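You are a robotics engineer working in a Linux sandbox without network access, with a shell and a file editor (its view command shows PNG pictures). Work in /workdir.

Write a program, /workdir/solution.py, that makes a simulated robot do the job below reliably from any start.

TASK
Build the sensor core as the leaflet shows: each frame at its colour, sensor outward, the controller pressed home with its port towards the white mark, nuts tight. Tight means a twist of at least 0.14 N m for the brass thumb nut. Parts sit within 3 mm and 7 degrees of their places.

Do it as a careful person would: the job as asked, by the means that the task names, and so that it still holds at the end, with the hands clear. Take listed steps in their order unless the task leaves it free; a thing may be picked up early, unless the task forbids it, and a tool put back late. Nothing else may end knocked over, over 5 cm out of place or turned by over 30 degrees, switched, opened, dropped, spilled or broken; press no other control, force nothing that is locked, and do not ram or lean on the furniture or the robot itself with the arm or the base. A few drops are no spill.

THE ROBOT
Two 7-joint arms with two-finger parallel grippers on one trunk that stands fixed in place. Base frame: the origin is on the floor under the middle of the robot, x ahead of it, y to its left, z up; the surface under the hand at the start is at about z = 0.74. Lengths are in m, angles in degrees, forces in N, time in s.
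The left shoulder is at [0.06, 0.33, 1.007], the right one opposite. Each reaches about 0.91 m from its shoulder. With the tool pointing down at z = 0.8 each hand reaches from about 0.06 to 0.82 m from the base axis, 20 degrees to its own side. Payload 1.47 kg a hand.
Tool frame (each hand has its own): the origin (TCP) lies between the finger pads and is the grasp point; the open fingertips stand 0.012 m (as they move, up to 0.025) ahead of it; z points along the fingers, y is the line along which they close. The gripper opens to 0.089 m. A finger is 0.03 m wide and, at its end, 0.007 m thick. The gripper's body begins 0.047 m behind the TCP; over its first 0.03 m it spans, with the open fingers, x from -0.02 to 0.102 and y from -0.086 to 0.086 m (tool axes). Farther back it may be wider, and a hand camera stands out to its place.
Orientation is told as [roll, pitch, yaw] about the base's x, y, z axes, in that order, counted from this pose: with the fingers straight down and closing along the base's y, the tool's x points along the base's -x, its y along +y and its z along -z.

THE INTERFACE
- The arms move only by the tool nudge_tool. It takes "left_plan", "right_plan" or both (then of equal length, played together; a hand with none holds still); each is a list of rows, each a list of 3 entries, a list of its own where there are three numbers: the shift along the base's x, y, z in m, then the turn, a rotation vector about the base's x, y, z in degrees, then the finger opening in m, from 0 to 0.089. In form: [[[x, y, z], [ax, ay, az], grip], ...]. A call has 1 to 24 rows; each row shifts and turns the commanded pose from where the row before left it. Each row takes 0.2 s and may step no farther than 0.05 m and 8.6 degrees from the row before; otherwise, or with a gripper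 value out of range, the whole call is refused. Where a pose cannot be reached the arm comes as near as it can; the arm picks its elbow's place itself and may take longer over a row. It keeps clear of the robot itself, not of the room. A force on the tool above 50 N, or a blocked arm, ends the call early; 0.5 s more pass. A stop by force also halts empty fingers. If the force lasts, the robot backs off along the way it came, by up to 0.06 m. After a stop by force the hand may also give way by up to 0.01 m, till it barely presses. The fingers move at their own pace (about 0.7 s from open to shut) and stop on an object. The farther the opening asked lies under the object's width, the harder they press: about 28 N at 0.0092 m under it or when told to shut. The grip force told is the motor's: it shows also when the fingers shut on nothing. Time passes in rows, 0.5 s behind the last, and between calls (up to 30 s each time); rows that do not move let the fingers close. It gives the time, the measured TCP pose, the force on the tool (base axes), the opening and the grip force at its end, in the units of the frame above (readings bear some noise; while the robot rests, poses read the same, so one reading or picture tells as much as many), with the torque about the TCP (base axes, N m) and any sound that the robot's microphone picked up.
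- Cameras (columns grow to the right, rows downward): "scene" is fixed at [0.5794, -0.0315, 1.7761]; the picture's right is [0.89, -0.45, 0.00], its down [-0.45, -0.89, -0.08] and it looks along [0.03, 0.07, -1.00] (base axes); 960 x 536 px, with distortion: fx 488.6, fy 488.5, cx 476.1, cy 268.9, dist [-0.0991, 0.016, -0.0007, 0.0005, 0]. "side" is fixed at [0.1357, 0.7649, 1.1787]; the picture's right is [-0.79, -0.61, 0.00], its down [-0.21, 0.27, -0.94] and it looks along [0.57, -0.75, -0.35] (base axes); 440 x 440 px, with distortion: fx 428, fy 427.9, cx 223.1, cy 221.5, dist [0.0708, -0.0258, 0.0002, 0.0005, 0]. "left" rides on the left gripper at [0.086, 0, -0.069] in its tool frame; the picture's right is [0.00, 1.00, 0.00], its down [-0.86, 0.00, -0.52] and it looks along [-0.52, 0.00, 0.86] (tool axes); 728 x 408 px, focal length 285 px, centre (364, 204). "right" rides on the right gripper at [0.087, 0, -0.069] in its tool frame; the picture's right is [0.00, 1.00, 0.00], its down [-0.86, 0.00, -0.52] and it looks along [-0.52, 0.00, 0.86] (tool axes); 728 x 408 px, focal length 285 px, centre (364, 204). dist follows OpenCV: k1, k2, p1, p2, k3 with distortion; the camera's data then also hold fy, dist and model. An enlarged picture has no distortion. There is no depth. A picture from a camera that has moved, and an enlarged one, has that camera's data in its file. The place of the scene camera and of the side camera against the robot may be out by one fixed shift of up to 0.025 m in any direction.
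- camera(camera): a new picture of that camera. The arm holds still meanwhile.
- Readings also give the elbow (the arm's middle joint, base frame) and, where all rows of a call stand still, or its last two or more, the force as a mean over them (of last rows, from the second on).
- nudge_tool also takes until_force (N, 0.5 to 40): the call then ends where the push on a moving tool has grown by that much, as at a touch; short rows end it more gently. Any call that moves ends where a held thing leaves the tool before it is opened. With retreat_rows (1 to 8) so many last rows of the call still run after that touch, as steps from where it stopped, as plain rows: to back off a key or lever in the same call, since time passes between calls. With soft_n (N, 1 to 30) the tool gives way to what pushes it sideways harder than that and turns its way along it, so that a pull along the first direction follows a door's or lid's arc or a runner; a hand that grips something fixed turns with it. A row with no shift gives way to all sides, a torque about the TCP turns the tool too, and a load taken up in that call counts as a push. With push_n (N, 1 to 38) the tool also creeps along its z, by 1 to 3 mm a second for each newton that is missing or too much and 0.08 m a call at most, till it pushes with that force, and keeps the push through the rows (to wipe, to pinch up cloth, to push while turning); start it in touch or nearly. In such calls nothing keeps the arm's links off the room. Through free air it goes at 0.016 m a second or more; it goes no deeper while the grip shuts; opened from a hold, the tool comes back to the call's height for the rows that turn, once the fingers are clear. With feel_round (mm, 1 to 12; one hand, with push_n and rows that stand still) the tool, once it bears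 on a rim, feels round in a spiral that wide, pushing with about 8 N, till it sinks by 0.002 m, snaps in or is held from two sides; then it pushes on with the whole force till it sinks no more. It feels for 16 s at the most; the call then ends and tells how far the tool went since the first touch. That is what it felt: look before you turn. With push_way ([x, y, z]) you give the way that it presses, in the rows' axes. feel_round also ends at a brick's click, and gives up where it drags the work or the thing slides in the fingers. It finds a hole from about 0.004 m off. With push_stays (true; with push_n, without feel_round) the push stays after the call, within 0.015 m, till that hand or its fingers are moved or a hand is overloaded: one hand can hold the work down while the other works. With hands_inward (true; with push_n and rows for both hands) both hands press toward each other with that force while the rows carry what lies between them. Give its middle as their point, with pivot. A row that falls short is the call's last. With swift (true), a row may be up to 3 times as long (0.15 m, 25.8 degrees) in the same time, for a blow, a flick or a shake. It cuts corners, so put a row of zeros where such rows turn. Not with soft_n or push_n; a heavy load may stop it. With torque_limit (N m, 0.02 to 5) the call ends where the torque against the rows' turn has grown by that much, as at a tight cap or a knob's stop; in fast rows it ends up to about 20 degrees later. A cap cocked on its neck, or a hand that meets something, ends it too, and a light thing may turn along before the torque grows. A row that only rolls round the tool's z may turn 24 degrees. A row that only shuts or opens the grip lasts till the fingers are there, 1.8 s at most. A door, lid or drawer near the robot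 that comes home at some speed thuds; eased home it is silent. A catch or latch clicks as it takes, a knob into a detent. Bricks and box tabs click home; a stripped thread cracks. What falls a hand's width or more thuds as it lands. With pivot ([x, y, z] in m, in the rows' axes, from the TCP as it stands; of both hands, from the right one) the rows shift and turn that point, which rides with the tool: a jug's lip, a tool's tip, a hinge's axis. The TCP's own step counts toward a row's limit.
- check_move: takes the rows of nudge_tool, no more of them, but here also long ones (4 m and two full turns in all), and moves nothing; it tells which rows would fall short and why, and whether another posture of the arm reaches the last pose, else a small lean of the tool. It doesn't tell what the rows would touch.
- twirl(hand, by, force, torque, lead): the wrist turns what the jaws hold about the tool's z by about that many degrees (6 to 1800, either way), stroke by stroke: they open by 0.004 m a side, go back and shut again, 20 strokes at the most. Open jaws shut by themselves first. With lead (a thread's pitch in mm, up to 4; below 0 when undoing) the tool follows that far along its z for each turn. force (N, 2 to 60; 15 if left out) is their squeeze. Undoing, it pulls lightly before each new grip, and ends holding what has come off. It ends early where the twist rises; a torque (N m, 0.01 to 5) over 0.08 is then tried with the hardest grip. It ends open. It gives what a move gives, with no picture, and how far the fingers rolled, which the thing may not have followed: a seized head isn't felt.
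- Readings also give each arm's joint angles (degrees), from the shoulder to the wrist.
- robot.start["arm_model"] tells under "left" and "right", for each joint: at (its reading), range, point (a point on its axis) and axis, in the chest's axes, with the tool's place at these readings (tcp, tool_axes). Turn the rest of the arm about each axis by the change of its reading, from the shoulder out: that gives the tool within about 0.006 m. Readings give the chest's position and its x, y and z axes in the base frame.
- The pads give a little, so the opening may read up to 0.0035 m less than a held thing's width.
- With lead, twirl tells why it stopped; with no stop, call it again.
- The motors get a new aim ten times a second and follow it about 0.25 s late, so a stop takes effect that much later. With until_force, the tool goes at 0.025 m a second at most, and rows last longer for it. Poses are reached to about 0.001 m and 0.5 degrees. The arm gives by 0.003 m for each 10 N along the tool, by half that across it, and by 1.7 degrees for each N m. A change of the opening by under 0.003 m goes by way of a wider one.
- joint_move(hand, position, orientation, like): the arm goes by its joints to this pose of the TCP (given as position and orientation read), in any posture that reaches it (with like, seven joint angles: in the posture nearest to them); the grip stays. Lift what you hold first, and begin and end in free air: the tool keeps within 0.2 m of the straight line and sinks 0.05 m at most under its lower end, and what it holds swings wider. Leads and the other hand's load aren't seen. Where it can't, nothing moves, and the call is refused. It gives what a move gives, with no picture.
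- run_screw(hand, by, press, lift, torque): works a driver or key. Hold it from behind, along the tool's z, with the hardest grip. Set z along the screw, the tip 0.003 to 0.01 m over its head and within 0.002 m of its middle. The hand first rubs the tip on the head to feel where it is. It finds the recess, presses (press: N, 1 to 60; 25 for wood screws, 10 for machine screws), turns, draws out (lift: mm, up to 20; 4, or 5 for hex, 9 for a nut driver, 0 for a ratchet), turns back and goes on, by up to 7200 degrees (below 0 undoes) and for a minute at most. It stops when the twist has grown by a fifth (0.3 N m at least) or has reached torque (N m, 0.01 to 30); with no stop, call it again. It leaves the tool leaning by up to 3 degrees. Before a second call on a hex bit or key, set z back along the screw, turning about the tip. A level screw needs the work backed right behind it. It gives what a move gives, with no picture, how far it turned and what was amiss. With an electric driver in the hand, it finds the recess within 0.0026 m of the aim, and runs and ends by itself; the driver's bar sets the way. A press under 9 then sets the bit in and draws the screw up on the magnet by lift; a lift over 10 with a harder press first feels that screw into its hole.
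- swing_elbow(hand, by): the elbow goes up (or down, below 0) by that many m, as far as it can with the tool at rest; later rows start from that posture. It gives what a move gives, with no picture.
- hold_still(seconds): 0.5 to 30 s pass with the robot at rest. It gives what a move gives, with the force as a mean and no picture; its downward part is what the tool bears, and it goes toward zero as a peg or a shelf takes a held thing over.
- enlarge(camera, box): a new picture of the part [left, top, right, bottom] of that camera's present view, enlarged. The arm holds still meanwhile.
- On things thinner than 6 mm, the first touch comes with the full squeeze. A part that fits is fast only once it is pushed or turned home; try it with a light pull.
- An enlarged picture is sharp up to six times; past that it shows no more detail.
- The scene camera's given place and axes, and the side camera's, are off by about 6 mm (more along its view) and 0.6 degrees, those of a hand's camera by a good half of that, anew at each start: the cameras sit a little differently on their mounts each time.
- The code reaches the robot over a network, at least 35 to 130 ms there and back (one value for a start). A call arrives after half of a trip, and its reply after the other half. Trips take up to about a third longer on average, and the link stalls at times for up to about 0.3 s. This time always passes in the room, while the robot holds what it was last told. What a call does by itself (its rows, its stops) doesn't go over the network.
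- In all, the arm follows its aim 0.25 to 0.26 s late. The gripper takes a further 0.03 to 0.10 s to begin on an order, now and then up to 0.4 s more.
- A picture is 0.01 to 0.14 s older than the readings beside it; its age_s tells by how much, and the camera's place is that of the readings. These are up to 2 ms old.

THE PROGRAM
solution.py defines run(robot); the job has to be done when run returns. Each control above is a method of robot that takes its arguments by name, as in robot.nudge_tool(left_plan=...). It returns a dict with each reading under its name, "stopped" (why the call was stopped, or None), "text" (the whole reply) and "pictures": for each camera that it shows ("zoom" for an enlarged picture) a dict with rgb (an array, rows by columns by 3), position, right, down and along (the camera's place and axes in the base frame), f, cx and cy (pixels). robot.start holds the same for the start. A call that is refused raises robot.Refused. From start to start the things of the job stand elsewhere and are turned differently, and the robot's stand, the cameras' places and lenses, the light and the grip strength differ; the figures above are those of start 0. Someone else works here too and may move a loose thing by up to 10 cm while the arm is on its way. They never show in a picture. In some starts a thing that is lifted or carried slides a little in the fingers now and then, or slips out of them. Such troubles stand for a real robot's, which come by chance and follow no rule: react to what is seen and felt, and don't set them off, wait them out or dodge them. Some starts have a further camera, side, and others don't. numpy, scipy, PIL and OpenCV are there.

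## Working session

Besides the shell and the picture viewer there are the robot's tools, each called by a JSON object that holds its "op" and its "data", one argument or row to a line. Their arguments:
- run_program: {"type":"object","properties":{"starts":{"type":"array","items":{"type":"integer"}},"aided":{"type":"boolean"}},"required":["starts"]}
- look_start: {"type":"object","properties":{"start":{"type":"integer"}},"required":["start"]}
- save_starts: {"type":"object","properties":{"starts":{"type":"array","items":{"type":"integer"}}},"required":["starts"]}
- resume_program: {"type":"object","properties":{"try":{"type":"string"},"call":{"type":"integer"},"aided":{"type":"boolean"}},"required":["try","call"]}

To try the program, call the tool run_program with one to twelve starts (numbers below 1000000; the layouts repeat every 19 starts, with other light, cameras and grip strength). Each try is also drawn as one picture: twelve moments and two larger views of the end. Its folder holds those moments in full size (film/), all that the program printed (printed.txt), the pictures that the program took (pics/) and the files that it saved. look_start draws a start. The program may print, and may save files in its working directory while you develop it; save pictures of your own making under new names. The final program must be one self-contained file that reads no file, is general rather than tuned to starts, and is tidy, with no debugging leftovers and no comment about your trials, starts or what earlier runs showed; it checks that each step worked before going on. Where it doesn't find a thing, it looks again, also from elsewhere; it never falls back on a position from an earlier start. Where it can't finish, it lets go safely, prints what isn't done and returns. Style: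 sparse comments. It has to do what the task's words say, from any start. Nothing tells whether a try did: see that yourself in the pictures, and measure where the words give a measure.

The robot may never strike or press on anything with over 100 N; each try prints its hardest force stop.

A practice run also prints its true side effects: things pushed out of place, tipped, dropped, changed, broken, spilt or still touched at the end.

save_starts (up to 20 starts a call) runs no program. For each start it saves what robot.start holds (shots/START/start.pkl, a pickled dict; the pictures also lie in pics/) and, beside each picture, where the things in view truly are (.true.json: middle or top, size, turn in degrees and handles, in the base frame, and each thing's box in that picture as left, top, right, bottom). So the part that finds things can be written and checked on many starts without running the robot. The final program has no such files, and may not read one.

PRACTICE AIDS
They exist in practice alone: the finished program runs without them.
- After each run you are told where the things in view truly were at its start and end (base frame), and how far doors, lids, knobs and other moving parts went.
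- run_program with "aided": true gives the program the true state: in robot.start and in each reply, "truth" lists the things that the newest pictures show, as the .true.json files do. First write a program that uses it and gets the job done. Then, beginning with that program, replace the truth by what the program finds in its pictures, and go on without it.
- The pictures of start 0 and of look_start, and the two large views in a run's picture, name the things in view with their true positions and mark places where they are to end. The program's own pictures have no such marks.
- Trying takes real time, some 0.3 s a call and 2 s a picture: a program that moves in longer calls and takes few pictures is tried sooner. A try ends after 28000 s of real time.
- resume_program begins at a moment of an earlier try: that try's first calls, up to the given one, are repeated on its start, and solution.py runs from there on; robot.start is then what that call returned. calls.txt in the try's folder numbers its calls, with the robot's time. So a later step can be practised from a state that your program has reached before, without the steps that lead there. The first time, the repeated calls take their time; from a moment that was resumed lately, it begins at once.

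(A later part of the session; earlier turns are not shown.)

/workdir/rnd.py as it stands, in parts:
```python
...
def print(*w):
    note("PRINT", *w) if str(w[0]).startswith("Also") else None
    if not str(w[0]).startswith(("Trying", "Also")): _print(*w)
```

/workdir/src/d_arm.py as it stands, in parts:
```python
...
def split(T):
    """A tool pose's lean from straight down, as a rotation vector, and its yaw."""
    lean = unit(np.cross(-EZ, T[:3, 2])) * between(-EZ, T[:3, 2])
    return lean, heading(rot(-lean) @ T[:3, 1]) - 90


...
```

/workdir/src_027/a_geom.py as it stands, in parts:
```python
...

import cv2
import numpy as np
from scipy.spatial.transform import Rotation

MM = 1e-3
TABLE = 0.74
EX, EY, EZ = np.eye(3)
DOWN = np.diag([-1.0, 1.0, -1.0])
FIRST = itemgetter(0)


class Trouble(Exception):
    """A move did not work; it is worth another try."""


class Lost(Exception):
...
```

```bash
cd /workdir && ./lg 033_start15 | awk '/==== step nut/{f=1} f' | cut -c1-200 | grep -v "trace\|  off\|core 0\|at grasp" | head -90
```

```text
1165 #908 [real 777 cpu 52] ==== step nut
1180 #919   snap k107_wide
1184 #922 located <nut (586.7,-37.6,740.5|0.4 t1.2) s0.92> 0.87 from [<nut (586.8,-37.8,740.0|0.1) s0.91> <nut (586.8,-37.8,740.0|-2.3) s0.91> <nut (583.6,-36.4,748.0|1.8) s0.80>] was <nut (586.3,-37.
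1184 #922   snap k108_close
1184 #922 grasp right 8 0 w22 (586.6,-37.6,769.5|-89.6 t180.0)
1192 #926 before pick 0.813 [-0.19 -0.17 0.00]
1192 #926   snap k109_pick
1200 #929 gripped 21.5 [-0.40 -0.30 0.70]
1202 #930 lifted 21.5 [-0.20 -0.10 0.00]
1217 #939 in hand 0.67 [-0.03 -0.09 -0.39] [0.03 2.3 -0.00]
1217 #939   snap k110_held
1282 #948 twirl (470.6,30.0,868.7|47.7 t179.4) 174 900 None
1343 #952 twirl (470.1,29.6,861.6|47.3 t179.6) 174 900 None
1378 #955 twirl (469.8,29.4,862.9|49.6 t179.7) 172 354 the twist at the wrist rose to the torque asked for
1390 #963 stop right stopped in row 6 (right hand): the torque grew by the amount asked; the commanded pose is now the measured one [-0.20 -0.10 -0.50]
1390 #963 wring 0.175 21.9 [-0.20 -0.10 -0.50] (470.3,29.8,864.6|55.1 t180.0) True
1412 #979 stop right stopped in row 15 (right hand): the torque grew by the amount asked; the commanded pose is now the measured one [-1.3 -1.1 3.4]
1412 #979 wring 0.2 3.1 [-1.3 -1.1 3.4] (475.1,27.3,872.8|31.7 t179.4) True
1419 #986 confirm 0.79 (469.7,29.3,835.6|-161.5 t1.1)
1419 #986   snap k111_confirm
1419 #986 [real 1070 cpu 55] ==== step nut
1433 #998   snap k113_wide
1437 #999 posture [11.2 2.1 -0.27 121.2 -2.8 59.9 -36.3] [-1.2 2.1 12.2 121.2 -3.1 60.0 -36.1]
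1438 #1001 located <nut (501.8,-262.8,745.6|-82.5 t43.6) s0.85> 0.73 from [<nut (502.4,-262.0,745.9|-78.6 t48.0) s0.82> <nut (497.8,-264.2,740.0|2.1) s0.73> <nut (497.8,-264.2,740.0|0.2) s0.72>] was <
1438 #1001   snap k114_close
1438 #1001 grasp right 161 30.8 w22 (484.9,-267.5,771.2|-15.0 t160.8)
1446 #1005 before pick 0.758 [-0.08 -0.25 0.00]
1446 #1005   snap k115_pick
1456 #1009 gripped 21.6 [0.00 0.60 -0.20]
1457 #1010 lifted 21.6 [0.40 -0.10 0.00]
1459 #1012 SOUND heard: thud [stopped text time chest position chest axes heard pictures]
1464 #1014 DROPPED [1 0.288] 0.0002
1464 #1014 TROUBLE the nut slipped out of the fingers
1476 #1027   snap k117_wide
1483 #1031 located <nut (509.4,9.7,753.4|-0.4 t179.1) s0.82> 0.69 from [<nut (508.8,9.9,740.0|0.0) s0.80> <nut (503.1,1.2,750.9|151.1 t90.0) s0.67> <nut (502.4,8.3,756.3|112.1 t132.0) s0.64>] was <nut
1483 #1031   snap k118_close
1483 #1031 grasp right 503 60 w22 (511.8,0.6,769.1|-75.4 t170.0)
1524 #1036 before pick 0.822 [-0.01 -0.33 -0.00]
1524 #1036   snap k119_pick
1535 #1042 gripped 21.9 [0.60 0.70 -0.30]
1537 #1043 lifted 21.9 [-0.90 -0.10 0.20]
1554 #1051 stop right stopped in row 12 (right hand): the force on the tool changed by as much as was asked; the commanded pose now lies on the row's line, as far along as the tool got [0.30 0.70 1.2]
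1554 #1051 laid [-0.00 -0.00 -0.00] [-0.00 0.22 0.14] [0.30 0.70 1.2]
1565 #1057 posture [39.0 -1.8 -0.33 120.2 -4.0 59.7 -118.4] [49.4 -1.8 -10.5 120.2 -4.6 59.7 -118.0]
1566 #1059   snap k120_wide
1570 #1062 located <nut (453.3,-57.3,751.1|64.3 t87.3) s0.79> 0.74 from [<nut (453.2,-57.2,750.9|64.1 t90.0) s0.80> <nut (461.2,-61.0,740.0|0.5) s0.68> <nut (465.3,-62.7,745.9|-111.2 t48.0) s0.63>] wa
1570 #1062   snap k121_close
1570 #1062 grasp right 187 30 w22 (472.6,-66.6,770.3|-25.7 t170.0)
1587 #1066 before pick 0.793 [0.12 0.05 0.00]
1587 #1066   snap k122_pick
1596 #1070 gripped 21.5 [-0.30 -0.80 -1.1]
1598 #1071 lifted 21.5 [0.10 -0.10 -1.2]
1602 #1074 DROPPED [0.523 0] 0
1602 #1074 TROUBLE the nut slipped out of the fingers
1615 #1088   snap k124_wide
1620 #1091 located <nut (452.6,-55.7,750.6|65.3 t87.7) s0.80> 0.75 from [<nut (452.3,-55.5,750.9|65.1 t90.0) s0.80> <nut (459.6,-58.7,740.0|0.7) s0.66> <nut (456.8,-57.9,748.0|-1.3) s0.64>] was <nut (
1620 #1091   snap k125_close
1620 #1091 grasp right 195 20 w22 (468.9,-63.2,771.9|-24.8 t180.0)
1637 #1095 before pick 0.736 [-0.27 0.25 0.00]
1637 #1095   snap k126_pick
1646 #1099 gripped 21.4 [0.40 1.3 1.2]
1648 #1100 lifted 21.4 [0.80 0.10 -0.50]
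1652 #1102 posture [52.0 -1.3 -5.3 133.0 -48.1 47.1 104.9] [40.8 -1.2 5.9 133.0 -47.8 47.0 104.7]
1653 #1103 posture [62.4 2.6 -5.1 135.8 -70.7 60.1 130.7] [46.0 2.7 11.5 135.7 -71.2 61.0 131.2]
1663 #1106 stop right stopped in row 12 (right hand): the force on the tool changed by as much as was asked; the commanded pose now lies on the row's line, as far along as the tool got [0.60 0.10 1.2]
1663 #1106 laid [-0.00 0.00 -0.00] [0.03 -0.01 0.09] [0.60 0.10 1.2]
1676 #1114   snap k127_wide
1680 #1117 located <nut (437.4,-59.2,740.8|-0.5 t2.0) s0.91> 0.84 from [<nut (437.9,-59.7,740.0|0.3) s0.90> <nut (434.5,-58.7,748.0|-0.9) s0.83> <nut (434.3,-58.4,742.7|68.9 t20.0) s0.77>] was <nut (4
1680 #1117   snap k128_close
1680 #1117 grasp right 7 0 w22 (437.4,-59.4,769.7|-0.5 t180.0)
1685 #1121 before pick 0.826 [0.16 -0.28 0.00]
1685 #1121   snap k129_pick
1694 #1125 gripped 21.7 [-1.3 0.00 -0.30]
1696 #1126 lifted 21.7 [0.80 0.00 -0.10]
1708 #1134 in hand 0.66 [-0.01 -0.01 -0.23] [0.06 1.9 -0.01]
1708 #1134   snap k130_held
1766 #1145 twirl (558.8,58.0,870.1|-132.2 t179.6) -9.92 900 None
1826 #1149 twirl (558.9,58.4,863.0|-132.7 t179.8) -9.4 900 None
1864 #1155 twirl (558.8,58.2,863.5|-70.5 t179.9) 288 311 the twist at the wrist rose to the torque asked for
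1880 #1165 stop right stopped in row 9 (right hand): the torque grew by the amount asked; the commanded pose is now the measured one [0.70 -0.20 -0.10]
1880 #1165 wring 0.175 22 [0.70 -0.20 -0.10] (559.5,58.7,864.8|44.6 t179.9) True
1900 #1184 stop right stopped in row 3 (right hand): the held thing left the tool; the commanded pose is now the measured one [-1.1 -1.9 3.7]
1900 #1184 wring 0.2 4.1 [-1.1 -1.9 3.7] (559.2,58.3,872.9|64.4 t179.5) True
1901 #1186 GAVE UP out of real time
1914 #1192 [real 1605 cpu 123] ==== step nut
1918 #1201 core found <base (500.5,88.0,740.0|-161.8) s0.85> [0.787]
1924 #1205   snap k132_wide
1929 #1208 located <nut (559.4,57.7,836.0|-163.2 t1.3) s0.83> 0.86 from [<nut (559.7,58.0,834.7|-162.1) s0.91> <nut (569.0,61.3,814.7|-157.8) s0.76>] was <nut (559.9,58.1,834.7|-161.8) s0.91>
1929 #1208   snap k133_close
1929 #1208 grasp left 15 0 w22 (559.3,57.7,865.0|-163.2 t180.0)
```

```bash
cd /workdir && for s in 15 2 4 6 9 12; do echo "=== $s"; grep "====\|GAVE UP\|FLIP\|CRASH" runs/033_start$s/log.txt | cut -c1-140 | awk '/step top/{f=1} f||/GAVE/' ; done
```

```text
=== 15
1099 #856 [real 739 cpu 49] ==== step top frame
1165 #908 [real 777 cpu 52] ==== step nut
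1419 #986 [real 1070 cpu 55] ==== step nut
1901 #1186 GAVE UP out of real time
1914 #1192 [real 1605 cpu 123] ==== step nut
2604 #1689 GAVE UP trying again did not help
2604 #1689 [real 1972 cpu 159] ==== step nut
3315 #2208 GAVE UP trying again did not help
=== 2
753 #421 GAVE UP out of real time
2124 #1283 [real 1770 cpu 387] ==== step top frame
2373 #1423 [real 1946 cpu 471] ==== step nut
2627 #1514 [real 2171 cpu 474] ==== step nut
2883 #1603 [real 2336 cpu 477] ==== step nut
3257 #1748 [real 2560 cpu 508] ==== step nut
=== 4
1581 #1120 [real 1144 cpu 148] ==== step top frame
1628 #1148 FLIP trouble the top frame slipped out of the fingers
1673 #1177 FLIP trouble the top frame slipped out of the fingers
1757 #1222 FLIPPED <top frame (298.3,288.9,770.4|40.3 t180.0) s0.80>
2047 #1333 GAVE UP out of real time
=== 6
1665 #1156 [real 1150 cpu 133] ==== step top frame
1848 #1234 FLIPPED <top frame (454.2,31.1,770.8|11.8 t180.0) s0.72>
2074 #1313 GAVE UP out of real time
=== 9
1238 #918 [real 876 cpu 94] ==== step top frame
1423 #1002 FLIPPED <top frame (410.8,242.9,770.5|46.0 t180.0) s0.80>
1610 #1077 GAVE UP out of real time
=== 12
1214 #917 [real 783 cpu 52] ==== step top frame
1422 #1016 FLIPPED <top frame (355.4,-236.6,770.8|117.1 t180.0) s0.81>
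1652 #1117 GAVE UP out of real time
```

```bash
cd /workdir && for s in 4 6; do echo "=== $s"; ./lg 033_start$s | awk '/==== step top/{f=1} f' | cut -c1-130 | grep -v "trace\|  off\|core 0\|at grasp\|snap\|posture\|before pick\|gripped \|lifted\|stop " | head -50; done
```

```text
=== 4
1581 #1120 [real 1144 cpu 148] ==== step top frame
1599 #1134 located <top frame (724.1,309.9,740.3|84.2 t0.1) s0.68> 0.87 from [<top frame (724.2,310.1,740.0|84.3) s0.74>] was <top
1599 #1134 grasp left 333 65 w22 (720.8,307.2,777.7|-140.8 t135.0)
1624 #1146 SOUND heard: thud [stopped text time chest position chest axes heard pictures]
1628 #1148 DROPPED [1 0.00583] 0.0002
1628 #1148 FLIP trouble the top frame slipped out of the fingers
1644 #1163 located <top frame (724.4,317.9,740.3|85.3 t0.1) s0.67> 0.87 from [<top frame (724.6,318.0,740.0|85.4) s0.74> <top fram
1644 #1163 grasp left 334 65 w22 (721.7,321.1,777.7|130.3 t135.0)
1673 #1177 DROPPED [0.633 0] 0.0001
1673 #1177 FLIP trouble the top frame slipped out of the fingers
1694 #1192 located <top frame (723.6,317.9,740.5|85.1 t0.2) s0.67> 0.86 from [<top frame (723.9,318.1,740.0|85.1) s0.73> <top fram
1694 #1192 grasp left 338 65 w22 (723.2,313.7,777.9|-94.9 t135.0)
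1737 #1213 laid [-0.00 0.00 0.00] [-0.15 0.17 -0.12] [1.00 0.10 -1.6]
1757 #1222 located <top frame (298.3,288.9,770.4|40.3 t179.9) s0.80> 0.79 from [<top frame (298.6,289.6,769.1|40.3 t180.0) s0.77> 
1757 #1222 FLIPPED <top frame (298.3,288.9,770.4|40.3 t180.0) s0.80>
1765 #1228 located <top frame (298.3,288.7,770.6|40.3 t179.9) s0.80> 0.78 from [<top frame (298.4,288.8,770.4|40.2 t180.0) s0.77>]
1765 #1228 grasp left 390 125 w8.8 (340.1,262.5,784.0|40.3 t135.0)
1813 #1244 laid [-0.00 0.00 -0.00] [0.29 0.22 -0.28] [0.10 0.10 0.70]
1833 #1253 located <top frame (378.5,91.9,804.7|120.5 t71.4) s0.24> 0.27 from [<top frame (383.7,86.9,793.5|117.7 t70.0) s0.51> <t
1848 #1263 noticed <top frame (426.7,-0.4,793.5|110.3 t70.0) s0.52>
1881 #1271 located <top frame (505.4,11.9,729.4|-150.5 t74.8) s0.00> 0.45 from [<top frame (479.2,-18.7,793.5|-156.0 t70.0) s0.46>
1890 #1274 noticed <top frame (369.4,-486.9,783.6|-4.3 t50.0) s0.51>
1908 #1280 located <top frame (321.6,-521.8,755.4|-15.1 t60.7) s0.00> 0.41 from [<top frame (259.3,-500.0,793.5|2.9 t70.0) s0.44>]
1912 #1283 located <top frame (249.1,-500.0,795.9|-8.4 t60.3) s0.00> 0.35 from [<top frame (251.1,-469.3,793.5|14.0 t70.0) s0.30>]
1920 #1287 noticed <top frame (538.0,128.4,783.6|123.0 t50.0) s0.54>
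1944 #1293 noticed <top frame (460.0,259.1,793.5|59.7 t70.0) s0.43>
1967 #1299 located <top frame (531.9,253.8,763.7|-28.4 t148.9) s0.00> 0.2 from [<top frame (532.0,253.2,771.0|-28.4 t150.0) s0.51>
1971 #1302 located <top frame (340.2,117.8,726.6|-123.3 t74.4) s0.00> 0.28 from [<top frame (380.1,125.2,793.5|-133.5 t70.0) s0.48
1982 #1306 noticed <top frame (821.0,-54.0,783.6|87.2 t50.0) s0.60>
1999 #1312 noticed <top frame (620.6,-488.0,783.6|-0.3 t50.0) s0.64>
2019 #1319 located <top frame (485.6,-520.8,756.1|19.6 t56.9) s0.00> 0.48 from [<top frame (534.3,-481.2,793.5|0.0 t70.0) s0.44>] 
2024 #1322 located <top frame (691.0,-528.6,747.0|169.5 t126.4) s0.00> 0.51 from [<top frame (647.3,-511.5,771.0|154.2 t150.0) s0.
2028 #1325 located <top frame (605.8,-510.0,773.8|-146.1 t126.3) s0.00> 0.63 from [<top frame (603.3,-511.5,771.0|-154.4 t150.0) s
2036 #1329 noticed <top frame (508.7,194.3,793.5|153.5 t70.0) s0.59>
2047 #1333 GAVE UP out of real time
=== 6
1665 #1156 [real 1150 cpu 133] ==== step top frame
1687 #1170 located <top frame (729.3,147.4,740.3|85.8 t0.4) s0.71> 0.79 from [<top frame (729.4,147.4,740.0|85.8) s0.73>] was <top
1687 #1170 grasp left 334 65 w22 (726.4,150.5,777.6|130.8 t135.0)
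1728 #1187 laid [0.00 -0.00 -0.00] [-0.14 -0.00 -0.06] [-0.10 1.2 0.70]
1731 #1191 SOUND heard: thud [stopped text time chest position chest axes heard pictures]
1748 #1197 located <top frame (470.6,14.0,815.4|103.4 t48.2) s0.28> 0.19 from [<top frame (469.6,15.9,783.6|105.1 t50.0) s0.48> <t
1762 #1201 located <top frame (500.5,-14.1,767.5|4.1 t76.2) s0.00> 0.38 from [<top frame (476.4,-46.7,783.6|83.5 t50.0) s0.34> <to
1774 #1205 located <top frame (406.6,50.7,728.3|118.8 t72.8) s0.00> 0.21 from [<top frame (351.6,20.7,814.6|106.6 t114.7) s0.28>] 
1779 #1212 noticed <top frame (293.8,-470.5,793.5|50.3 t70.0) s0.50>
1801 #1218 located <top frame (257.3,-391.8,800.8|-89.8 t74.8) s0.57> 0.33 from [<top frame (232.0,-377.3,783.6|-99.1 t50.0) s0.47
1806 #1221 located <top frame (182.7,-369.7,710.2|-57.0 t58.5) s0.00> 0.14 from [<top frame (232.4,-346.6,783.6|-99.6 t50.0) s0.39
1810 #1224 located <top frame (244.0,-385.6,778.9|-89.2 t81.8) s0.00> 0.22 from [<top frame (245.6,-424.2,793.5|-90.5 t70.0) s0.37
1818 #1227 noticed <top frame (496.4,28.7,783.6|113.7 t50.0) s0.51>
1848 #1234 located <top frame (454.2,31.1,770.8|11.8 t179.8) s0.72> 0.65 from [<top frame (453.4,31.0,769.1|11.6 t180.0) s0.63>] w
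1848 #1234 FLIPPED <top frame (454.2,31.1,770.8|11.8 t180.0) s0.72>
1858 #1240 located <top frame (454.2,30.6,770.9|11.6 t179.2) s0.77> 0.67 from [<top frame (453.8,30.6,770.8|11.5 t180.0) s0.76>] w
1858 #1240 grasp left 390 125 w8.8 (404.9,35.7,783.6|100.8 t135.0)
1921 #1255 laid [-0.00 0.00 -0.00] [0.19 -0.05 -0.04] [-0.60 0.10 0.70]
1940 #1264 located <top frame (479.9,21.4,784.2|113.9 t49.7) s0.27> 0.2 from [<top frame (480.4,20.3,783.6|114.1 t50.0) s0.57> <to
1951 #1268 located <top frame (501.9,2.1,750.0|109.0 t52.0) s0.00> 0.23 from [<top frame (483.1,-37.5,783.6|106.8 t50.0) s0.45> <t
1958 #1275 noticed <top frame (300.1,-451.8,793.5|103.7 t70.0) s0.41>
1979 #1281 located <top frame (240.5,-426.3,772.6|-89.3 t86.5) s0.00> 0.21 from [<top frame (233.7,-421.4,783.6|-86.6 t50.0) s0.47
1984 #1284 located <top frame (255.9,-338.2,792.6|-93.5 t73.3) s0.00> 0.3 from [<top frame (253.4,-325.7,793.5|-85.9 t70.0) s0.41>
1991 #1287 located <top frame (184.4,-436.1,739.0|90.5 t1.4) s0.24> 0.13 from [<top frame (184.9,-435.7,740.0|89.8) s0.34>] was <t
1997 #1290 noticed <top frame (486.5,23.2,783.6|114.2 t50.0) s0.50>
2074 #1313 GAVE UP out of real time
```

```bash
cd /workdir && ./lg 033_start12 | awk '/==== step motor/{f=1} /==== step deck/{f=0} /==== step top/{f=1} f' | cut -c1-120 | grep -v "trace\|  off\|core 0\|at grasp\|snap\|posture\|before pick\|gripped \|lifted\|stop \|noticed" | head -60; tail -30 runs/033_start12/printed.txt
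```

```text
176 #120 [real 125 cpu 12] ==== step motor
194 #134 located <motor (707.0,-136.4,739.7|116.2 t0.3) s0.78> 0.81 from [<motor (706.9,-136.3,740.0|116.3) s0.68>] was 
194 #134 grasp right 16 0 w34.8 (706.9,-136.4,771.2|26.2 t180.0)
213 #147 SOUND heard: thud [stopped text time chest position chest axes heard pictures]
218 #149 DROPPED [1 0.0629] 0
218 #149 TROUBLE the motor slipped out of the fingers
233 #164 located <motor (611.4,-48.5,758.2|47.9 t90.2) s0.68> 0.59 from [<motor (612.0,-48.4,757.3|72.9 t90.0) s0.68> <m
233 #164 grasp right 180 5.76 w34.8 (619.9,-60.7,776.3|-42.8 t169.4)
269 #178 laid [-0.00 0.00 -0.00] [0.02 -0.10 -0.04] [-0.10 0.10 -0.70]
283 #188 located <motor (541.8,-59.3,740.3|-152.8 t0.4) s0.73> 0.83 from [<motor (541.9,-59.4,740.0|-153.0) s0.75> <moto
283 #188 grasp left 17 0 w34.8 (541.8,-59.3,771.8|-62.8 t180.0)
305 #200 SOUND heard: thud [stopped text time chest position chest axes heard hardest press of base, trunk or arm so far
309 #202 DROPPED [1 0.0167] 0.0001
309 #202 TROUBLE the motor slipped out of the fingers
324 #217 located <motor (529.2,-38.1,740.3|20.8 t0.3) s0.74> 0.83 from [<motor (529.2,-38.2,740.0|20.4) s0.77> <motor (5
324 #217 grasp left 33 0 w34.8 (529.1,-38.2,771.8|110.8 t180.0)
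366 #236 in hand 0.71 [-0.58 -0.20 0.16] [0.21 0.04 -0.03]
382 #254 confirm 0.72 (521.0,75.5,748.0|-101.7 t0.5)
1214 #917 [real 783 cpu 52] ==== step top frame
1231 #931 located <top frame (717.7,251.8,740.3|69.4 t0.3) s0.72> 0.85 from [<top frame (717.8,251.9,740.0|69.4) s0.73>]
1231 #931 grasp left 332 65 w22 (713.8,250.1,777.7|-155.6 t135.0)
1272 #950 laid [-0.00 -0.00 0.00] [0.50 0.15 0.20] [0.10 0.60 3.0]
1276 #954 SOUND heard: thud [stopped text time chest position chest axes heard hardest press of base, trunk or arm so fa
1298 #962 located <top frame (693.2,-89.5,740.0|100.6 t0.1) s0.75> 0.81 from [<top frame (693.0,-89.9,740.0|100.4) s0.75
1298 #962 grasp right 335 65 w22 (689.7,-87.1,777.4|145.6 t135.0)
1340 #977 laid [-0.00 -0.00 0.00] [0.09 0.06 -0.19] [-0.20 0.20 -0.40]
1343 #981 SOUND heard: thud [stopped text time chest position chest axes heard hardest press of base, trunk or arm so fa
1359 #987 located <top frame (462.8,-272.5,742.8|24.6 t2.6) s0.73> 0.65 from [<top frame (465.9,-272.4,740.0|24.6) s0.68
1359 #987 grasp right 328 65 w22 (463.0,-276.5,780.1|-63.1 t135.0)
1404 #1007 laid [-0.00 -0.00 0.00] [-0.19 -0.06 -0.10] [-0.10 -0.10 0.10]
1422 #1016 located <top frame (355.4,-236.7,770.8|117.1 t179.8) s0.81> 0.78 from [<top frame (356.0,-237.2,769.1|27.0 t1
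1422 #1016 FLIPPED <top frame (355.4,-236.6,770.8|117.1 t180.0) s0.81>
1430 #1022 located <top frame (355.4,-236.7,770.4|117.1 t179.9) s0.80> 0.77 from [<top frame (355.2,-236.6,770.8|117.1 t
1430 #1022 grasp right 390 125 w8.8 (404.2,-228.5,783.7|-62.9 t135.0)
1462 #1035 SOUND heard: thud [stopped text time chest position chest axes heard hardest press of base, trunk or arm so f
1466 #1037 DROPPED [1 0.0434] 0
1466 #1037 TROUBLE the top frame slipped out of the fingers
1485 #1053 located <top frame (391.9,-181.6,770.6|122.9 t179.9) s0.81> 0.78 from [<top frame (392.4,-182.0,769.1|32.9 t1
1485 #1053 grasp right 390 125 w8.8 (423.3,-143.5,783.9|122.9 t135.0)
1532 #1070 laid [-0.00 -0.00 -0.00] [-0.02 -0.12 -0.19] [-0.80 -0.20 -0.60]
1535 #1074 SOUND heard: thud [stopped text time chest position chest axes heard hardest press of base, trunk or arm so f
1546 #1079 located <top frame (235.2,-261.8,723.3|-90.8 t86.9) s0.00> 0.62 from [<top frame (243.6,-222.3,793.5|-74.9 t7
1567 #1092 located <top frame (846.3,-95.1,708.3|63.0 t53.2) s0.00> 0.45 from [<top frame (819.0,-94.2,783.6|87.2 t50.0)
1646 #1113 located <top frame (455.0,111.3,705.0|75.5 t78.4) s0.00> 0.25 from [<top frame (415.0,64.4,793.5|77.5 t70.0) 
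1652 #1116 located <top frame (546.5,170.6,762.9|24.6 t26.1) s0.11> 0.09 from [<top frame (545.8,169.8,764.0|25.0 t25.0)
1652 #1117 GAVE UP out of real time
GAVE UP top frame out of real time
Stopped: out of real time.
Not done: top frame, nut, nut, nut, nut.
```

```bash
cd /workdir && ls runs/033_start8 | grep -v "^k" ; ls runs/033_start8/film; ./lg 033_start8 | awk '/==== step green/{f=1} /==== step red/{f=0} f' | cut -c1-130 | grep -v "trace\|  off\|core 0\|at grasp\|posture\|before pick\|gripped \|lifted\|stop \|noticed" | head -40
```

```text
calls.txt
film
film.png
log.txt
pics
poses.txt
printed.txt
solution.py
00_0s.png
01_85s.png
02_184s.png
03_361s.png
04_691s.png
05_955s.png
06_1311s.png
07_1790s.png
08_2454s.png
09_2876s.png
10_3381s.png
11_3884s.png
1719 #1157 [real 1280 cpu 174] ==== step green frame
1735 #1168   snap k141_wide
1738 #1171 located <green frame (414.7,300.8,786.3|-26.8 t89.9) s0.84> 0.74 from [<green frame (415.0,301.6,785.8|-26.4 t91.1) s0.
1738 #1171   snap k142_close
1738 #1171 grasp left 0 0 w2 (414.7,300.8,838.6|-26.8 t180.0)
1743 #1175   snap k143_pick
1751 #1182 SOUND heard: thud [stopped text time chest position chest axes heard hardest press of base, trunk or arm so far picture
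1753 #1182 TROUBLE the green frame slipped out of the fingers
1763 #1194   snap k145_wide
1769 #1197 tumbling <green frame (422.9,320.9,798.5|-27.0 t56.7) s0.61> 0.57
1769 #1197 located <green frame (423.8,322.4,795.7|-27.0 t55.7) s0.75> 0.78 from [<green frame (423.1,320.1,801.4|-26.4 t60.0) s0.
1769 #1197   snap k146_close
1769 #1197 grasp left 73 24.8 w2 (437.2,348.6,838.9|-27.0 t145.7)
1791 #1201   snap k147_pick
1802 #1205 TROUBLE the fingers did not close on the green frame
1812 #1212   snap k148_wide
1816 #1215 located <green frame (422.4,318.6,796.0|-26.4 t55.2) s0.64> 0.8 from [<green frame (422.4,318.9,795.7|-26.3 t55.7) s0.8
1816 #1215   snap k149_close
1816 #1215 grasp left 91 21 w8.3 (378.6,314.4,814.7|63.6 t159.0)
1828 #1219   snap k150_pick
1849 #1234 DROPPED [1 0.185] 0
1849 #1234 TROUBLE the green frame slipped out of the fingers
1862 #1246   snap k152_wide
1865 #1249   snap k153_wide
1870 #1252 located <green frame (495.9,175.7,746.1|32.6 t174.3) s0.92> 0.86 from [<green frame (497.2,176.0,742.7|124.8 t180.0) s0
1870 #1252   snap k154_close
1870 #1252 grasp left 88 15 w8.3 (523.7,202.7,774.0|-57.8 t164.9)
1878 #1256   snap k155_pick
1896 #1268 TROUBLE the green frame slipped out of the fingers
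1906 #1280   snap k157_wide
1912 #1283 located <green frame (652.9,181.7,741.0|134.1 t1.0) s0.85> 0.75 from [<green frame (652.7,181.6,741.0|134.2) s0.91> <gr
1912 #1283   snap k158_close
1912 #1283 grasp left 96 21 w8.3 (682.3,158.2,770.5|-135.9 t159.0)
1919 #1287   snap k159_pick
1938 #1300 DROPPED [0.182 0] 0
1938 #1300 TROUBLE the green frame slipped out of the fingers
1949 #1313   snap k161_wide
1954 #1316 located <green frame (654.2,181.3,741.0|134.2 t0.7) s0.85> 0.76 from [<green frame (653.6,180.8,742.7|44.3 t180.0) s0.7
1954 #1316   snap k162_close
1954 #1316 grasp left 97 21 w8.3 (684.3,203.9,770.4|-45.8 t159.0)
```

```bash
cd /workdir; for d in runs/033_start*; do echo $d $(grep -c "hardest press" $d/log.txt) $(grep -c "SOUND" $d/log.txt) $(grep -m1 "hardest press" $d/log.txt | cut -c1-20) $(grep -m1 "SOUND" $d/log.txt | cut -c1-20); done; grep -h "hardest" runs/033_start12/calls.txt | head -3
```

```text
runs/033_start1 0 9 145 #101 SOUND heard
runs/033_start10 0 6 244 #163 SOUND heard
runs/033_start12 7 8 305 #200 SOUND heard 213 #147 SOUND heard
runs/033_start13 0 11 247 #180 SOUND heard
runs/033_start14 0 3 504 #348 SOUND heard
runs/033_start15 0 5 218 #152 SOUND heard
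runs/033_start2 0 6 789 #447 SOUND heard
runs/033_start3 0 7 255 #186 SOUND heard
runs/033_start4 0 5 320 #234 SOUND heard
runs/033_start6 0 6 460 #309 SOUND stopp
runs/033_start8 16 17 582 #391 SOUND heard 118 #85 SOUND heard:
runs/033_start9 0 4 215 #150 SOUND heard
```

```bash
cd /workdir && grep -l "hardest press" runs/*/log.txt | tr '\n' ' '; echo; grep -rh "hardest press" runs/*/printed.txt runs/*/calls.txt 2>/dev/null | head; head -c 600 runs/033_start12/calls.txt; echo; sed -n '147,200p' runs/033_start12/calls.txt | cut -c1-150
```

```text
runs/033_start12/log.txt runs/033_start8/log.txt 
1 2.1 s joint_move
2 4.5 s joint_move
3 4.5 s enlarge
4 4.6 s enlarge
5 4.7 s enlarge
6 4.8 s enlarge
7 4.9 s enlarge
8 4.9 s enlarge
9 14.3 s joint_move
10 15.3 s hold_still
11 15.4 s enlarge
12 17.6 s joint_move
13 18.6 s hold_still
14 18.7 s enlarge
15 20.3 s joint_move
16 21.4 s hold_still
17 21.5 s enlarge
18 24.0 s joint_move
19 25.1 s hold_still
20 25.1 s enlarge
21 28.2 s joint_move
22 29.2 s hold_still
23 29.4 s enlarge
24 35.2 s joint_move
25 36.3 s hold_still
26 36.3 s enlarge
27 37.7 s joint_move
28 38.8 s hold_still
29 38.8 s enlarge
30 44.8 s joint_move
31 45.9 s hold_still
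32 46
147 214.8 s nudge_tool
148 216.4 s hold_still
149 217.9 s nudge_tool
150 218.9 s nudge_tool
151 220.3 s nudge_tool
152 223.9 s joint_move
153 224.0 s enlarge
154 224.0 s enlarge
155 224.1 s enlarge
156 224.2 s enlarge
157 224.3 s enlarge
158 224.3 s enlarge
159 227.0 s joint_move
160 228.1 s hold_still
161 228.1 s enlarge
162 231.5 s joint_move
163 232.6 s hold_still
164 232.6 s enlarge
165 237.7 s nudge_tool
166 240.3 s joint_move
167 241.4 s hold_still
168 241.5 s enlarge
169 245.8 s nudge_tool
170 248.3 s nudge_tool
171 249.5 s nudge_tool
172 251.3 s nudge_tool
173 253.8 s nudge_tool
174 256.1 s joint_move
175 258.6 s joint_move
176 260.1 s joint_move
177 265.2 s nudge_tool
178 268.6 s nudge_tool
179 269.6 s nudge_tool
180 270.9 s nudge_tool
181 272.1 s nudge_tool
182 274.3 s joint_move
183 276.5 s joint_move
184 277.6 s hold_still
185 277.6 s enlarge
186 281.8 s joint_move
187 282.8 s hold_still
188 282.9 s enlarge
189 287.4 s joint_move
190 288.4 s nudge_tool
191 291.4 s joint_move
192 292.5 s hold_still
193 292.5 s enlarge
194 296.9 s nudge_tool
195 299.3 s nudge_tool
196 300.1 s nudge_tool
197 301.2 s nudge_tool
198 303.0 s nudge_tool
199 304.8 s nudge_tool
200 305.9 s nudge_tool
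```

```bash
cd /workdir && python3 - <<'E'
import numpy as np
for l in open('runs/033_start12/poses.txt'):
    n,k,r,kw=eval(l)
    if 165<=n<=192:
        print(n,k,'R',r['right_position'],r['right_orientation'],r['right_joint angles'],r['right_elbow'],r['right_ft_force'], 'L', r['left_position'], r['stopped'] and r['stopped'][:30])
E
cp solution.py /tmp/sol_stress.py
cat > solution.py <<'E'
def run(robot):
    print({k: v for k, v in robot.start.items() if "hardest" in k})
    print([l for l in robot.start["text"].split("\n") if "hardest" in l])
E
```

```text
165 nudge_tool R [0.6268, -0.0447, 0.9313] [0.0, -3.8, -114.2] [28.1, 37.8, -0.8, 68.9, -2.0, 76.2, -37.8] [0.2539, -0.2269, 1.2063] [-0.2, -0.8, 0.5] L [0.2696, 0.4601, 1.0199] None
166 joint_move R [0.6148, -0.0669, 0.8966] [-9.5, -5.2, 137.2] [22.7, 26.5, 0.1, 95.2, 10.9, 52.2, 59.8] [0.2241, -0.2629, 1.2461] [0.1, 0.2, -0.3] L [0.2697, 0.4601, 1.0198] None
167 hold_still R [0.6141, -0.0667, 0.8968] [-9.5, -5.1, 137.3] [22.7, 26.4, 0.1, 95.3, 10.8, 52.2, 59.7] [0.2241, -0.2629, 1.2461] [0.0, -0.5, -0.6] L [0.2697, 0.4601, 1.0199] None
169 nudge_tool R [0.6163, -0.0636, 0.8052] [-9.5, -5.2, 137.3] [22.6, 34.7, 0.9, 98.3, 12.3, 40.9, 57.6] [0.2514, -0.2495, 1.2182] [-1.0, 0.7, -0.9] L [0.2697, 0.4601, 1.0198] None
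170 nudge_tool R [0.6196, -0.0604, 0.7764] [-9.5, -5.2, 137.3] [22.6, 38.5, 1.2, 97.4, 12.6, 38.1, 57.1] [0.2673, -0.2458, 1.2051] [0.0, -0.4, 1.1] L [0.2697, 0.4601, 1.0199] None
171 nudge_tool R [0.6195, -0.0605, 0.7764] [-9.5, -5.2, 137.3] [22.6, 38.4, 1.2, 97.4, 12.6, 38.1, 57.1] [0.2673, -0.2458, 1.2051] [0.3, -0.1, 0.3] L [0.2697, 0.4601, 1.0199] None
172 nudge_tool R [0.6184, -0.0613, 0.8025] [-9.6, -5.1, 137.3] [22.8, 35.5, 0.9, 97.5, 12.2, 40.9, 57.7] [0.2568, -0.2485, 1.2164] [1.1, -0.1, 0.1] L [0.2697, 0.4601, 1.0198] None
173 nudge_tool R [0.6185, -0.0602, 0.9048] [-9.2, -4.9, 137.3] [23.3, 27.3, -0.1, 92.6, 10.2, 54.1, 60.7] [0.2263, -0.2556, 1.2432] [-0.1, -0.4, -0.4] L [0.2697, 0.4601, 1.0198] None
174 joint_move R [0.5712, -0.0646, 0.9042] [-28.0, 27.9, 166.1] [24.9, 10.6, 8.1, 130.8, 48.4, 0.0, -9.2] [0.1526, -0.2749, 1.2842] [0.3, 0.0, -0.2] L [0.2697, 0.4601, 1.0198] None
175 joint_move R [0.5479, -0.0674, 0.8999] [-25.6, 49.9, 179.3] [26.4, 14.2, -1.5, 146.2, -9.5, -35.1, 24.3] [0.1707, -0.2775, 1.2784] [0.1, -0.1, -1.5] L [0.2696, 0.4601, 1.0198] None
176 joint_move R [0.5239, -0.0684, 0.8915] [-0.1, 69.9, -150.7] [28.6, 27.3, 0.8, 150.0, 0.1, -67.2, -0.4] [0.2188, -0.2449, 1.2444] [-0.4, 0.3, -1.1] L [0.2696, 0.4601, 1.0199] None
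177 nudge_tool R [0.5247, -0.0692, 0.7786] [-0.2, 69.8, -150.8] [28.3, 52.5, 0.9, 138.5, -0.3, -80.8, -0.8] [0.294, -0.2031, 1.1441] [0.5, -0.3, -0.5] L [0.2697, 0.4601, 1.0198] None
178 nudge_tool R [0.5251, -0.0688, 0.7649] [-0.1, 69.9, -150.7] [28.3, 55.6, 1.0, 136.5, -0.2, -82.0, -0.9] [0.3008, -0.2015, 1.1283] [-0.1, 0.1, -0.7] L [0.2696, 0.4602, 1.0199] stopped in row 12 (right hand)
179 nudge_tool R [0.5251, -0.0688, 0.765] [-0.1, 69.9, -150.7] [28.3, 55.5, 1.0, 136.5, -0.2, -82.0, -0.9] [0.2984, -0.2035, 1.1306] [0.1, -0.2, 0.7] L [0.2697, 0.4601, 1.0199] None
180 nudge_tool R [0.5248, -0.0688, 0.7947] [-0.1, 69.9, -150.7] [28.2, 49.2, 1.1, 140.4, -0.1, -79.5, -0.9] [0.2826, -0.2058, 1.1575] [-0.4, 0.3, -0.4] L [0.2697, 0.46, 1.0199] None
181 nudge_tool R [0.5259, -0.0684, 0.8896] [-0.1, 69.9, -150.7] [27.7, 27.8, 1.7, 149.5, 0.1, -67.2, -0.8] [0.2199, -0.2444, 1.2421] [0.1, 0.0, 0.0] L [0.2698, 0.4601, 1.0198] None
182 joint_move R [0.5184, -0.0575, 0.9302] [33.3, 14.6, -83.7] [28.2, -0.5, 0.9, 140.7, -15.1, 3.9, -48.1] [0.1054, -0.3068, 1.3007] [0.5, -1.4, -0.3] L [0.2697, 0.4601, 1.0199] None
183 joint_move R [0.5128, -0.0471, 0.9696] [0.0, -4.0, -25.7] [31.6, 10.5, 1.8, 104.1, -4.2, 63.3, -119.1] [0.1497, -0.2726, 1.2849] [-1.0, -0.2, 0.0] L [0.2697, 0.4601, 1.0199] None
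184 hold_still R [0.5128, -0.0472, 0.9699] [-0.1, -4.0, -25.6] [31.7, 10.6, 1.8, 103.9, -4.3, 63.6, -119.0] [0.1497, -0.2726, 1.2849] [-1.1, -0.1, -0.1] L [0.2697, 0.4601, 1.0198] None
186 joint_move R [0.547, -0.0458, 0.928] [-0.2, -4.0, -110.6] [31.3, 22.4, -0.2, 93.4, -2.4, 67.5, -37.3] [0.1971, -0.2469, 1.2576] [0.3, -0.4, -0.2] L [0.2696, 0.4601, 1.0199] None
187 hold_still R [0.5468, -0.0459, 0.9281] [-0.2, -4.0, -110.5] [31.3, 22.3, -0.2, 93.5, -2.4, 67.5, -37.4] [0.1971, -0.2469, 1.2576] [-0.4, 0.6, 0.9] L [0.2696, 0.4601, 1.0199] None
189 joint_move R [0.3092, -0.3298, 1.02] [0.3, -0.1, -38.1] [-4.1, -47.0, 2.8, 146.2, 2.3, 80.5, -144.5] [-0.1193, -0.3153, 1.2459] [0.1, 0.7, -0.8] L [0.2697, 0.4601, 1.0198] None
190 nudge_tool R [0.3096, -0.3297, 1.0199] [0.2, 0.0, -38.1] [-4.1, -46.8, 2.8, 146.1, 2.3, 80.5, -144.4] [-0.1195, -0.3144, 1.2448] [-0.3, -0.5, -0.3] L [0.2697, 0.4601, 1.0199] None
191 joint_move R [0.3095, -0.3299, 1.0198] [0.2, 0.0, -38.1] [-4.1, -46.9, 2.8, 146.2, 2.2, 80.5, -144.4] [-0.1195, -0.3144, 1.2448] [-0.4, -0.1, -0.2] L [0.5413, -0.0595, 0.8907] None
192 hold_still R [0.3096, -0.3297, 1.0198] [0.2, 0.0, -38.1] [-4.1, -46.8, 2.8, 146.2, 2.3, 80.5, -144.4] [-0.1195, -0.3144, 1.2448] [0.7, -0.9, -0.6] L [0.5414, -0.0595, 0.8909] None
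```

{"op": "resume_program", "data": {
  "try": "033_start12",
  "call": 184
}}

```text
start 12: the program ran to its end; ended at 278 s after 0 calls; force stops 0; side effects: none; picture: runs/034_start12/film.png
truly, at the start (base frame, m): core base middle [0.602, 0.02, 0.793], turned -87.0 degrees; yellow sensor frame middle [0.488, 0.343, 0.786], turned 21.0 degrees; red sensor frame middle [0.504, 0.302, 0.786], turned 21.0 degrees; green sensor frame middle [0.52, 0.261, 0.786], turned 21.0 degrees; blue sensor frame middle [0.536, 0.22, 0.786], turned 21.0 degrees; black corner post middle [0.611, -0.153, 0.79], turned -90.0 degrees; black corner post middle [0.611, -0.201, 0.79], turned -90.0 degrees; black corner post middle [0.611, -0.249, 0.79], turned -90.0 degrees; black corner post middle [0.611, -0.297, 0.79], turned -90.0 degrees; orange battery pack middle [0.466, -0.025, 0.748], turned 172.0 degrees; drive motor middle [0.707, -0.136, 0.753], turned -64.0 degrees; green deck board middle [0.761, -0.231, 0.755], turned -101.0 degrees; top frame middle [0.718, 0.252, 0.755], turned -110.0 degrees; brass thumb nut middle [0.376, -0.091, 0.746], turned 37.0 degrees; brass thumb nut middle [0.529, -0.241, 0.75], turned -128.0 degrees; brass thumb nut middle [0.499, -0.16, 0.746], turned 59.0 degrees
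truly, at the end (base frame, m): core base middle [0.5, 0.08, 0.793], turned -102.0 degrees; yellow sensor frame middle [0.488, 0.343, 0.786], turned 21.0 degrees; red sensor frame middle [0.504, 0.302, 0.786], turned 21.0 degrees; green sensor frame middle [0.52, 0.261, 0.786], turned 21.0 degrees; blue sensor frame middle [0.536, 0.22, 0.786], turned 21.0 degrees; black corner post middle [0.611, -0.153, 0.79], turned -90.0 degrees; black corner post middle [0.611, -0.201, 0.79], turned -90.0 degrees; black corner post middle [0.611, -0.249, 0.79], turned -90.0 degrees; black corner post middle [0.611, -0.297, 0.79], turned -90.0 degrees; orange battery pack middle [0.482, 0.084, 0.756], turned -102.0 degrees; drive motor middle [0.542, -0.059, 0.753], turned 27.0 degrees; green deck board middle [0.761, -0.231, 0.755], turned -101.0 degrees; top frame middle [0.718, 0.252, 0.755], turned -110.0 degrees; brass thumb nut middle [0.376, -0.091, 0.746], turned 37.0 degrees; brass thumb nut middle [0.529, -0.241, 0.75], turned -128.0 degrees; brass thumb nut middle [0.499, -0.16, 0.746], turned 59.0 degrees
{'hardest press of base, trunk or arm so far': '55 N'}
['hardest press of base, trunk or arm so far: 55 N']
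```

```bash
cd /workdir && python3 - <<'E'
calls=[]
for l in open('runs/033_start12/poses.txt'):
    n,k,r,kw=eval(l)
    if 174<=n<=183: calls.append((n,k,kw))
src = "CALLS="+repr(calls)+'''
import cv2
def run(robot):
    for n,k,kw in CALLS:
        parts=[kw]
        if n==177:
            rows=kw["right_plan"]; parts=[dict(right_plan=rows[i:i+2]) for i in range(0,len(rows),2)]
        for p in parts:
            r=getattr(robot,k)(**p)
            print(n,k,r["right_position"],r["right_joint angles"],r.get("hardest press of base, trunk or arm so far"))
        if n in (176,178):
            for c in ("side","scene"):
                try: cv2.imwrite(f"m{n}_{c}.png", robot.camera(camera=c)["pictures"][c]["rgb"][...,::-1])
                except Exception as e: print(e)
'''
open('solution.py','w').write(src)
print('start 8')
for l in open('runs/033_start8/poses.txt'):
    n,k,r,kw=eval(l)
    if 85<=n<=391:
        for a in ('left','right'):
            q=r[a+'_joint angles']
            if (q[5]<-20 or q[3]>149 or abs(q[4])>60): print(n,k,a,r[a+'_position'],r[a+'_orientation'],q)
E
```

```text
start 8
232 joint_move right [0.331, -0.3888, 0.9549] [-0.1, -16.0, -79.8] [-6.8, -43.3, 5.7, 156.8, -13.1, 63.4, -97.2]
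233 hold_still right [0.331, -0.3887, 0.9551] [0.0, -16.0, -79.7] [-6.8, -43.3, 5.7, 156.8, -13.1, 63.4, -97.2]
255 joint_move right [0.3601, -0.2219, 0.8983] [-0.1, 4.7, -69.9] [1.8, -25.1, 14.9, 152.2, 13.7, 53.4, -103.1]
256 nudge_tool right [0.3598, -0.2207, 0.7849] [-0.1, 4.8, -69.8] [2.7, -6.0, 16.5, 159.1, 14.1, 27.6, -103.7]
257 nudge_tool right [0.3607, -0.2209, 0.7702] [-0.1, 4.8, -69.8] [2.6, -2.5, 16.5, 159.2, 13.6, 24.0, -103.6]
258 nudge_tool right [0.3607, -0.2209, 0.7701] [-0.1, 4.8, -69.8] [2.6, -2.5, 16.5, 159.2, 13.7, 23.9, -103.6]
259 nudge_tool right [0.3612, -0.2211, 0.7983] [-0.1, 4.8, -69.8] [2.9, -8.7, 16.1, 158.6, 14.2, 30.8, -103.7]
260 nudge_tool right [0.36, -0.222, 0.8911] [0.1, 5.0, -69.9] [3.4, -24.3, 13.4, 153.1, 13.4, 51.7, -102.9]
261 joint_move right [0.3344, -0.2023, 0.9563] [0.1, -4.0, -34.7] [2.5, -37.7, 21.9, 150.1, 11.2, 63.5, -129.7]
262 hold_still right [0.3347, -0.2022, 0.9562] [0.1, -3.9, -34.8] [2.5, -37.5, 21.8, 150.0, 11.2, 63.6, -129.6]
281 joint_move right [0.3573, -0.2152, 0.9196] [0.7, -2.1, 109.8] [-0.3, -27.6, 19.1, 149.7, 12.7, 58.1, 80.0]
301 joint_move right [0.3501, -0.196, 0.8917] [0.1, 0.0, -67.5] [5.1, -25.2, 19.6, 153.1, 10.6, 51.2, -96.2]
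302 hold_still right [0.3502, -0.1961, 0.8917] [0.1, 0.0, -67.6] [5.1, -25.2, 19.6, 153.0, 10.5, 51.2, -96.1]
304 nudge_tool right [0.3487, -0.1965, 0.7812] [0.0, 0.0, -67.6] [3.2, -5.9, 22.7, 159.9, 5.3, 25.6, -91.3]
305 nudge_tool right [0.3503, -0.1957, 0.7795] [0.1, 0.0, -67.6] [3.1, -5.2, 22.7, 159.6, 4.7, 25.2, -91.0]
306 nudge_tool right [0.3515, -0.1957, 0.769] [0.1, 0.0, -67.6] [2.5, -2.5, 22.7, 159.6, 2.5, 22.7, -89.4]
307 nudge_tool right [0.3496, -0.1962, 0.7691] [0.1, 0.0, -67.6] [2.6, -2.8, 22.8, 159.9, 2.8, 22.6, -89.6]
308 nudge_tool right [0.3495, -0.1962, 0.7692] [0.1, 0.0, -67.6] [2.6, -2.8, 22.8, 159.9, 2.7, 22.6, -89.5]
309 nudge_tool right [0.3501, -0.1969, 0.7935] [0.1, 0.0, -67.6] [3.9, -8.5, 22.1, 159.5, 6.7, 28.5, -92.6]
310 nudge_tool right [0.3491, -0.1966, 0.896] [0.1, 0.0, -67.6] [5.0, -26.0, 19.6, 152.9, 10.7, 52.2, -96.3]
```

{"op": "resume_program", "data": {
  "try": "033_start12",
  "call": 173
}}

```text
start 12: the program ran to its end; ended at 277 s after 19 calls; force stops 0; side effects: none; picture: runs/035_start12/film.png
truly, at the start (base frame, m): core base middle [0.602, 0.02, 0.793], turned -87.0 degrees; yellow sensor frame middle [0.488, 0.343, 0.786], turned 21.0 degrees; red sensor frame middle [0.504, 0.302, 0.786], turned 21.0 degrees; green sensor frame middle [0.52, 0.261, 0.786], turned 21.0 degrees; blue sensor frame middle [0.536, 0.22, 0.786], turned 21.0 degrees; black corner post middle [0.611, -0.153, 0.79], turned -90.0 degrees; black corner post middle [0.611, -0.201, 0.79], turned -90.0 degrees; black corner post middle [0.611, -0.249, 0.79], turned -90.0 degrees; black corner post middle [0.611, -0.297, 0.79], turned -90.0 degrees; orange battery pack middle [0.466, -0.025, 0.748], turned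 172.0 degrees; drive motor middle [0.707, -0.136, 0.753], turned -64.0 degrees; green deck board middle [0.761, -0.231, 0.755], turned -101.0 degrees; top frame middle [0.718, 0.252, 0.755], turned -110.0 degrees; brass thumb nut middle [0.376, -0.091, 0.746], turned 37.0 degrees; brass thumb nut middle [0.529, -0.241, 0.75], turned -128.0 degrees; brass thumb nut middle [0.499, -0.16, 0.746], turned 59.0 degrees
truly, at the end (base frame, m): core base middle [0.5, 0.08, 0.793], turned -102.0 degrees; yellow sensor frame middle [0.488, 0.343, 0.786], turned 21.0 degrees; red sensor frame middle [0.504, 0.302, 0.786], turned 21.0 degrees; green sensor frame middle [0.52, 0.261, 0.786], turned 21.0 degrees; blue sensor frame middle [0.536, 0.22, 0.786], turned 21.0 degrees; black corner post middle [0.611, -0.153, 0.79], turned -90.0 degrees; black corner post middle [0.611, -0.201, 0.79], turned -90.0 degrees; black corner post middle [0.611, -0.249, 0.79], turned -90.0 degrees; black corner post middle [0.611, -0.297, 0.79], turned -90.0 degrees; orange battery pack middle [0.482, 0.084, 0.756], turned -102.0 degrees; drive motor middle [0.544, -0.058, 0.753], turned 30.0 degrees; green deck board middle [0.761, -0.231, 0.755], turned -101.0 degrees; top frame middle [0.718, 0.252, 0.755], turned -110.0 degrees; brass thumb nut middle [0.376, -0.091, 0.746], turned 37.0 degrees; brass thumb nut middle [0.529, -0.241, 0.75], turned -128.0 degrees; brass thumb nut middle [0.499, -0.16, 0.746], turned 59.0 degrees
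174 joint_move [0.5718, -0.0651, 0.9039] [23.6, 10.8, 9.4, 130.6, 49.5, -0.2, -10.4] None
175 joint_move [0.5481, -0.0666, 0.9] [27.7, 14.2, -2.5, 146.2, -8.8, -35.0, 24.4] None
176 joint_move [0.5243, -0.0683, 0.8916] [28.6, 27.2, 0.7, 149.9, -0.2, -67.0, -0.3] None
177 nudge_tool [0.5245, -0.0686, 0.8728] [28.5, 31.6, 0.8, 148.5, -0.3, -69.9, -0.4] None
177 nudge_tool [0.5244, -0.0688, 0.8536] [28.5, 36.0, 0.8, 146.8, -0.3, -72.6, -0.4] None
177 nudge_tool [0.5248, -0.0685, 0.8353] [28.4, 40.2, 0.8, 145.0, -0.3, -75.1, -0.5] None
177 nudge_tool [0.5246, -0.0686, 0.8163] [28.4, 44.4, 0.8, 143.0, -0.3, -77.2, -0.6] None
177 nudge_tool [0.5244, -0.0688, 0.7972] [28.3, 48.6, 0.9, 140.8, -0.4, -79.3, -0.7] None
177 nudge_tool [0.5248, -0.069, 0.7782] [28.3, 52.7, 0.8, 138.4, -0.5, -80.9, -0.7] None
178 nudge_tool [0.5247, -0.0686, 0.7644] [28.3, 55.7, 0.9, 136.5, -0.4, -82.2, -0.9] 54 N
179 nudge_tool [0.5247, -0.0686, 0.7645] [28.3, 55.7, 0.9, 136.5, -0.4, -82.2, -0.9] 54 N
180 nudge_tool [0.5248, -0.0685, 0.7944] [28.2, 49.4, 1.1, 140.4, -0.3, -79.7, -0.9] 54 N
181 nudge_tool [0.5242, -0.0687, 0.8894] [27.7, 27.9, 1.6, 149.8, 0.0, -67.7, -0.8] 54 N
182 joint_move [0.5183, -0.0579, 0.9299] [32.4, -0.6, -3.7, 140.7, -17.8, 3.9, -45.9] 54 N
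183 joint_move [0.5126, -0.047, 0.9694] [30.3, 10.5, 3.3, 104.2, -4.5, 63.3, -119.1] 54 N
```

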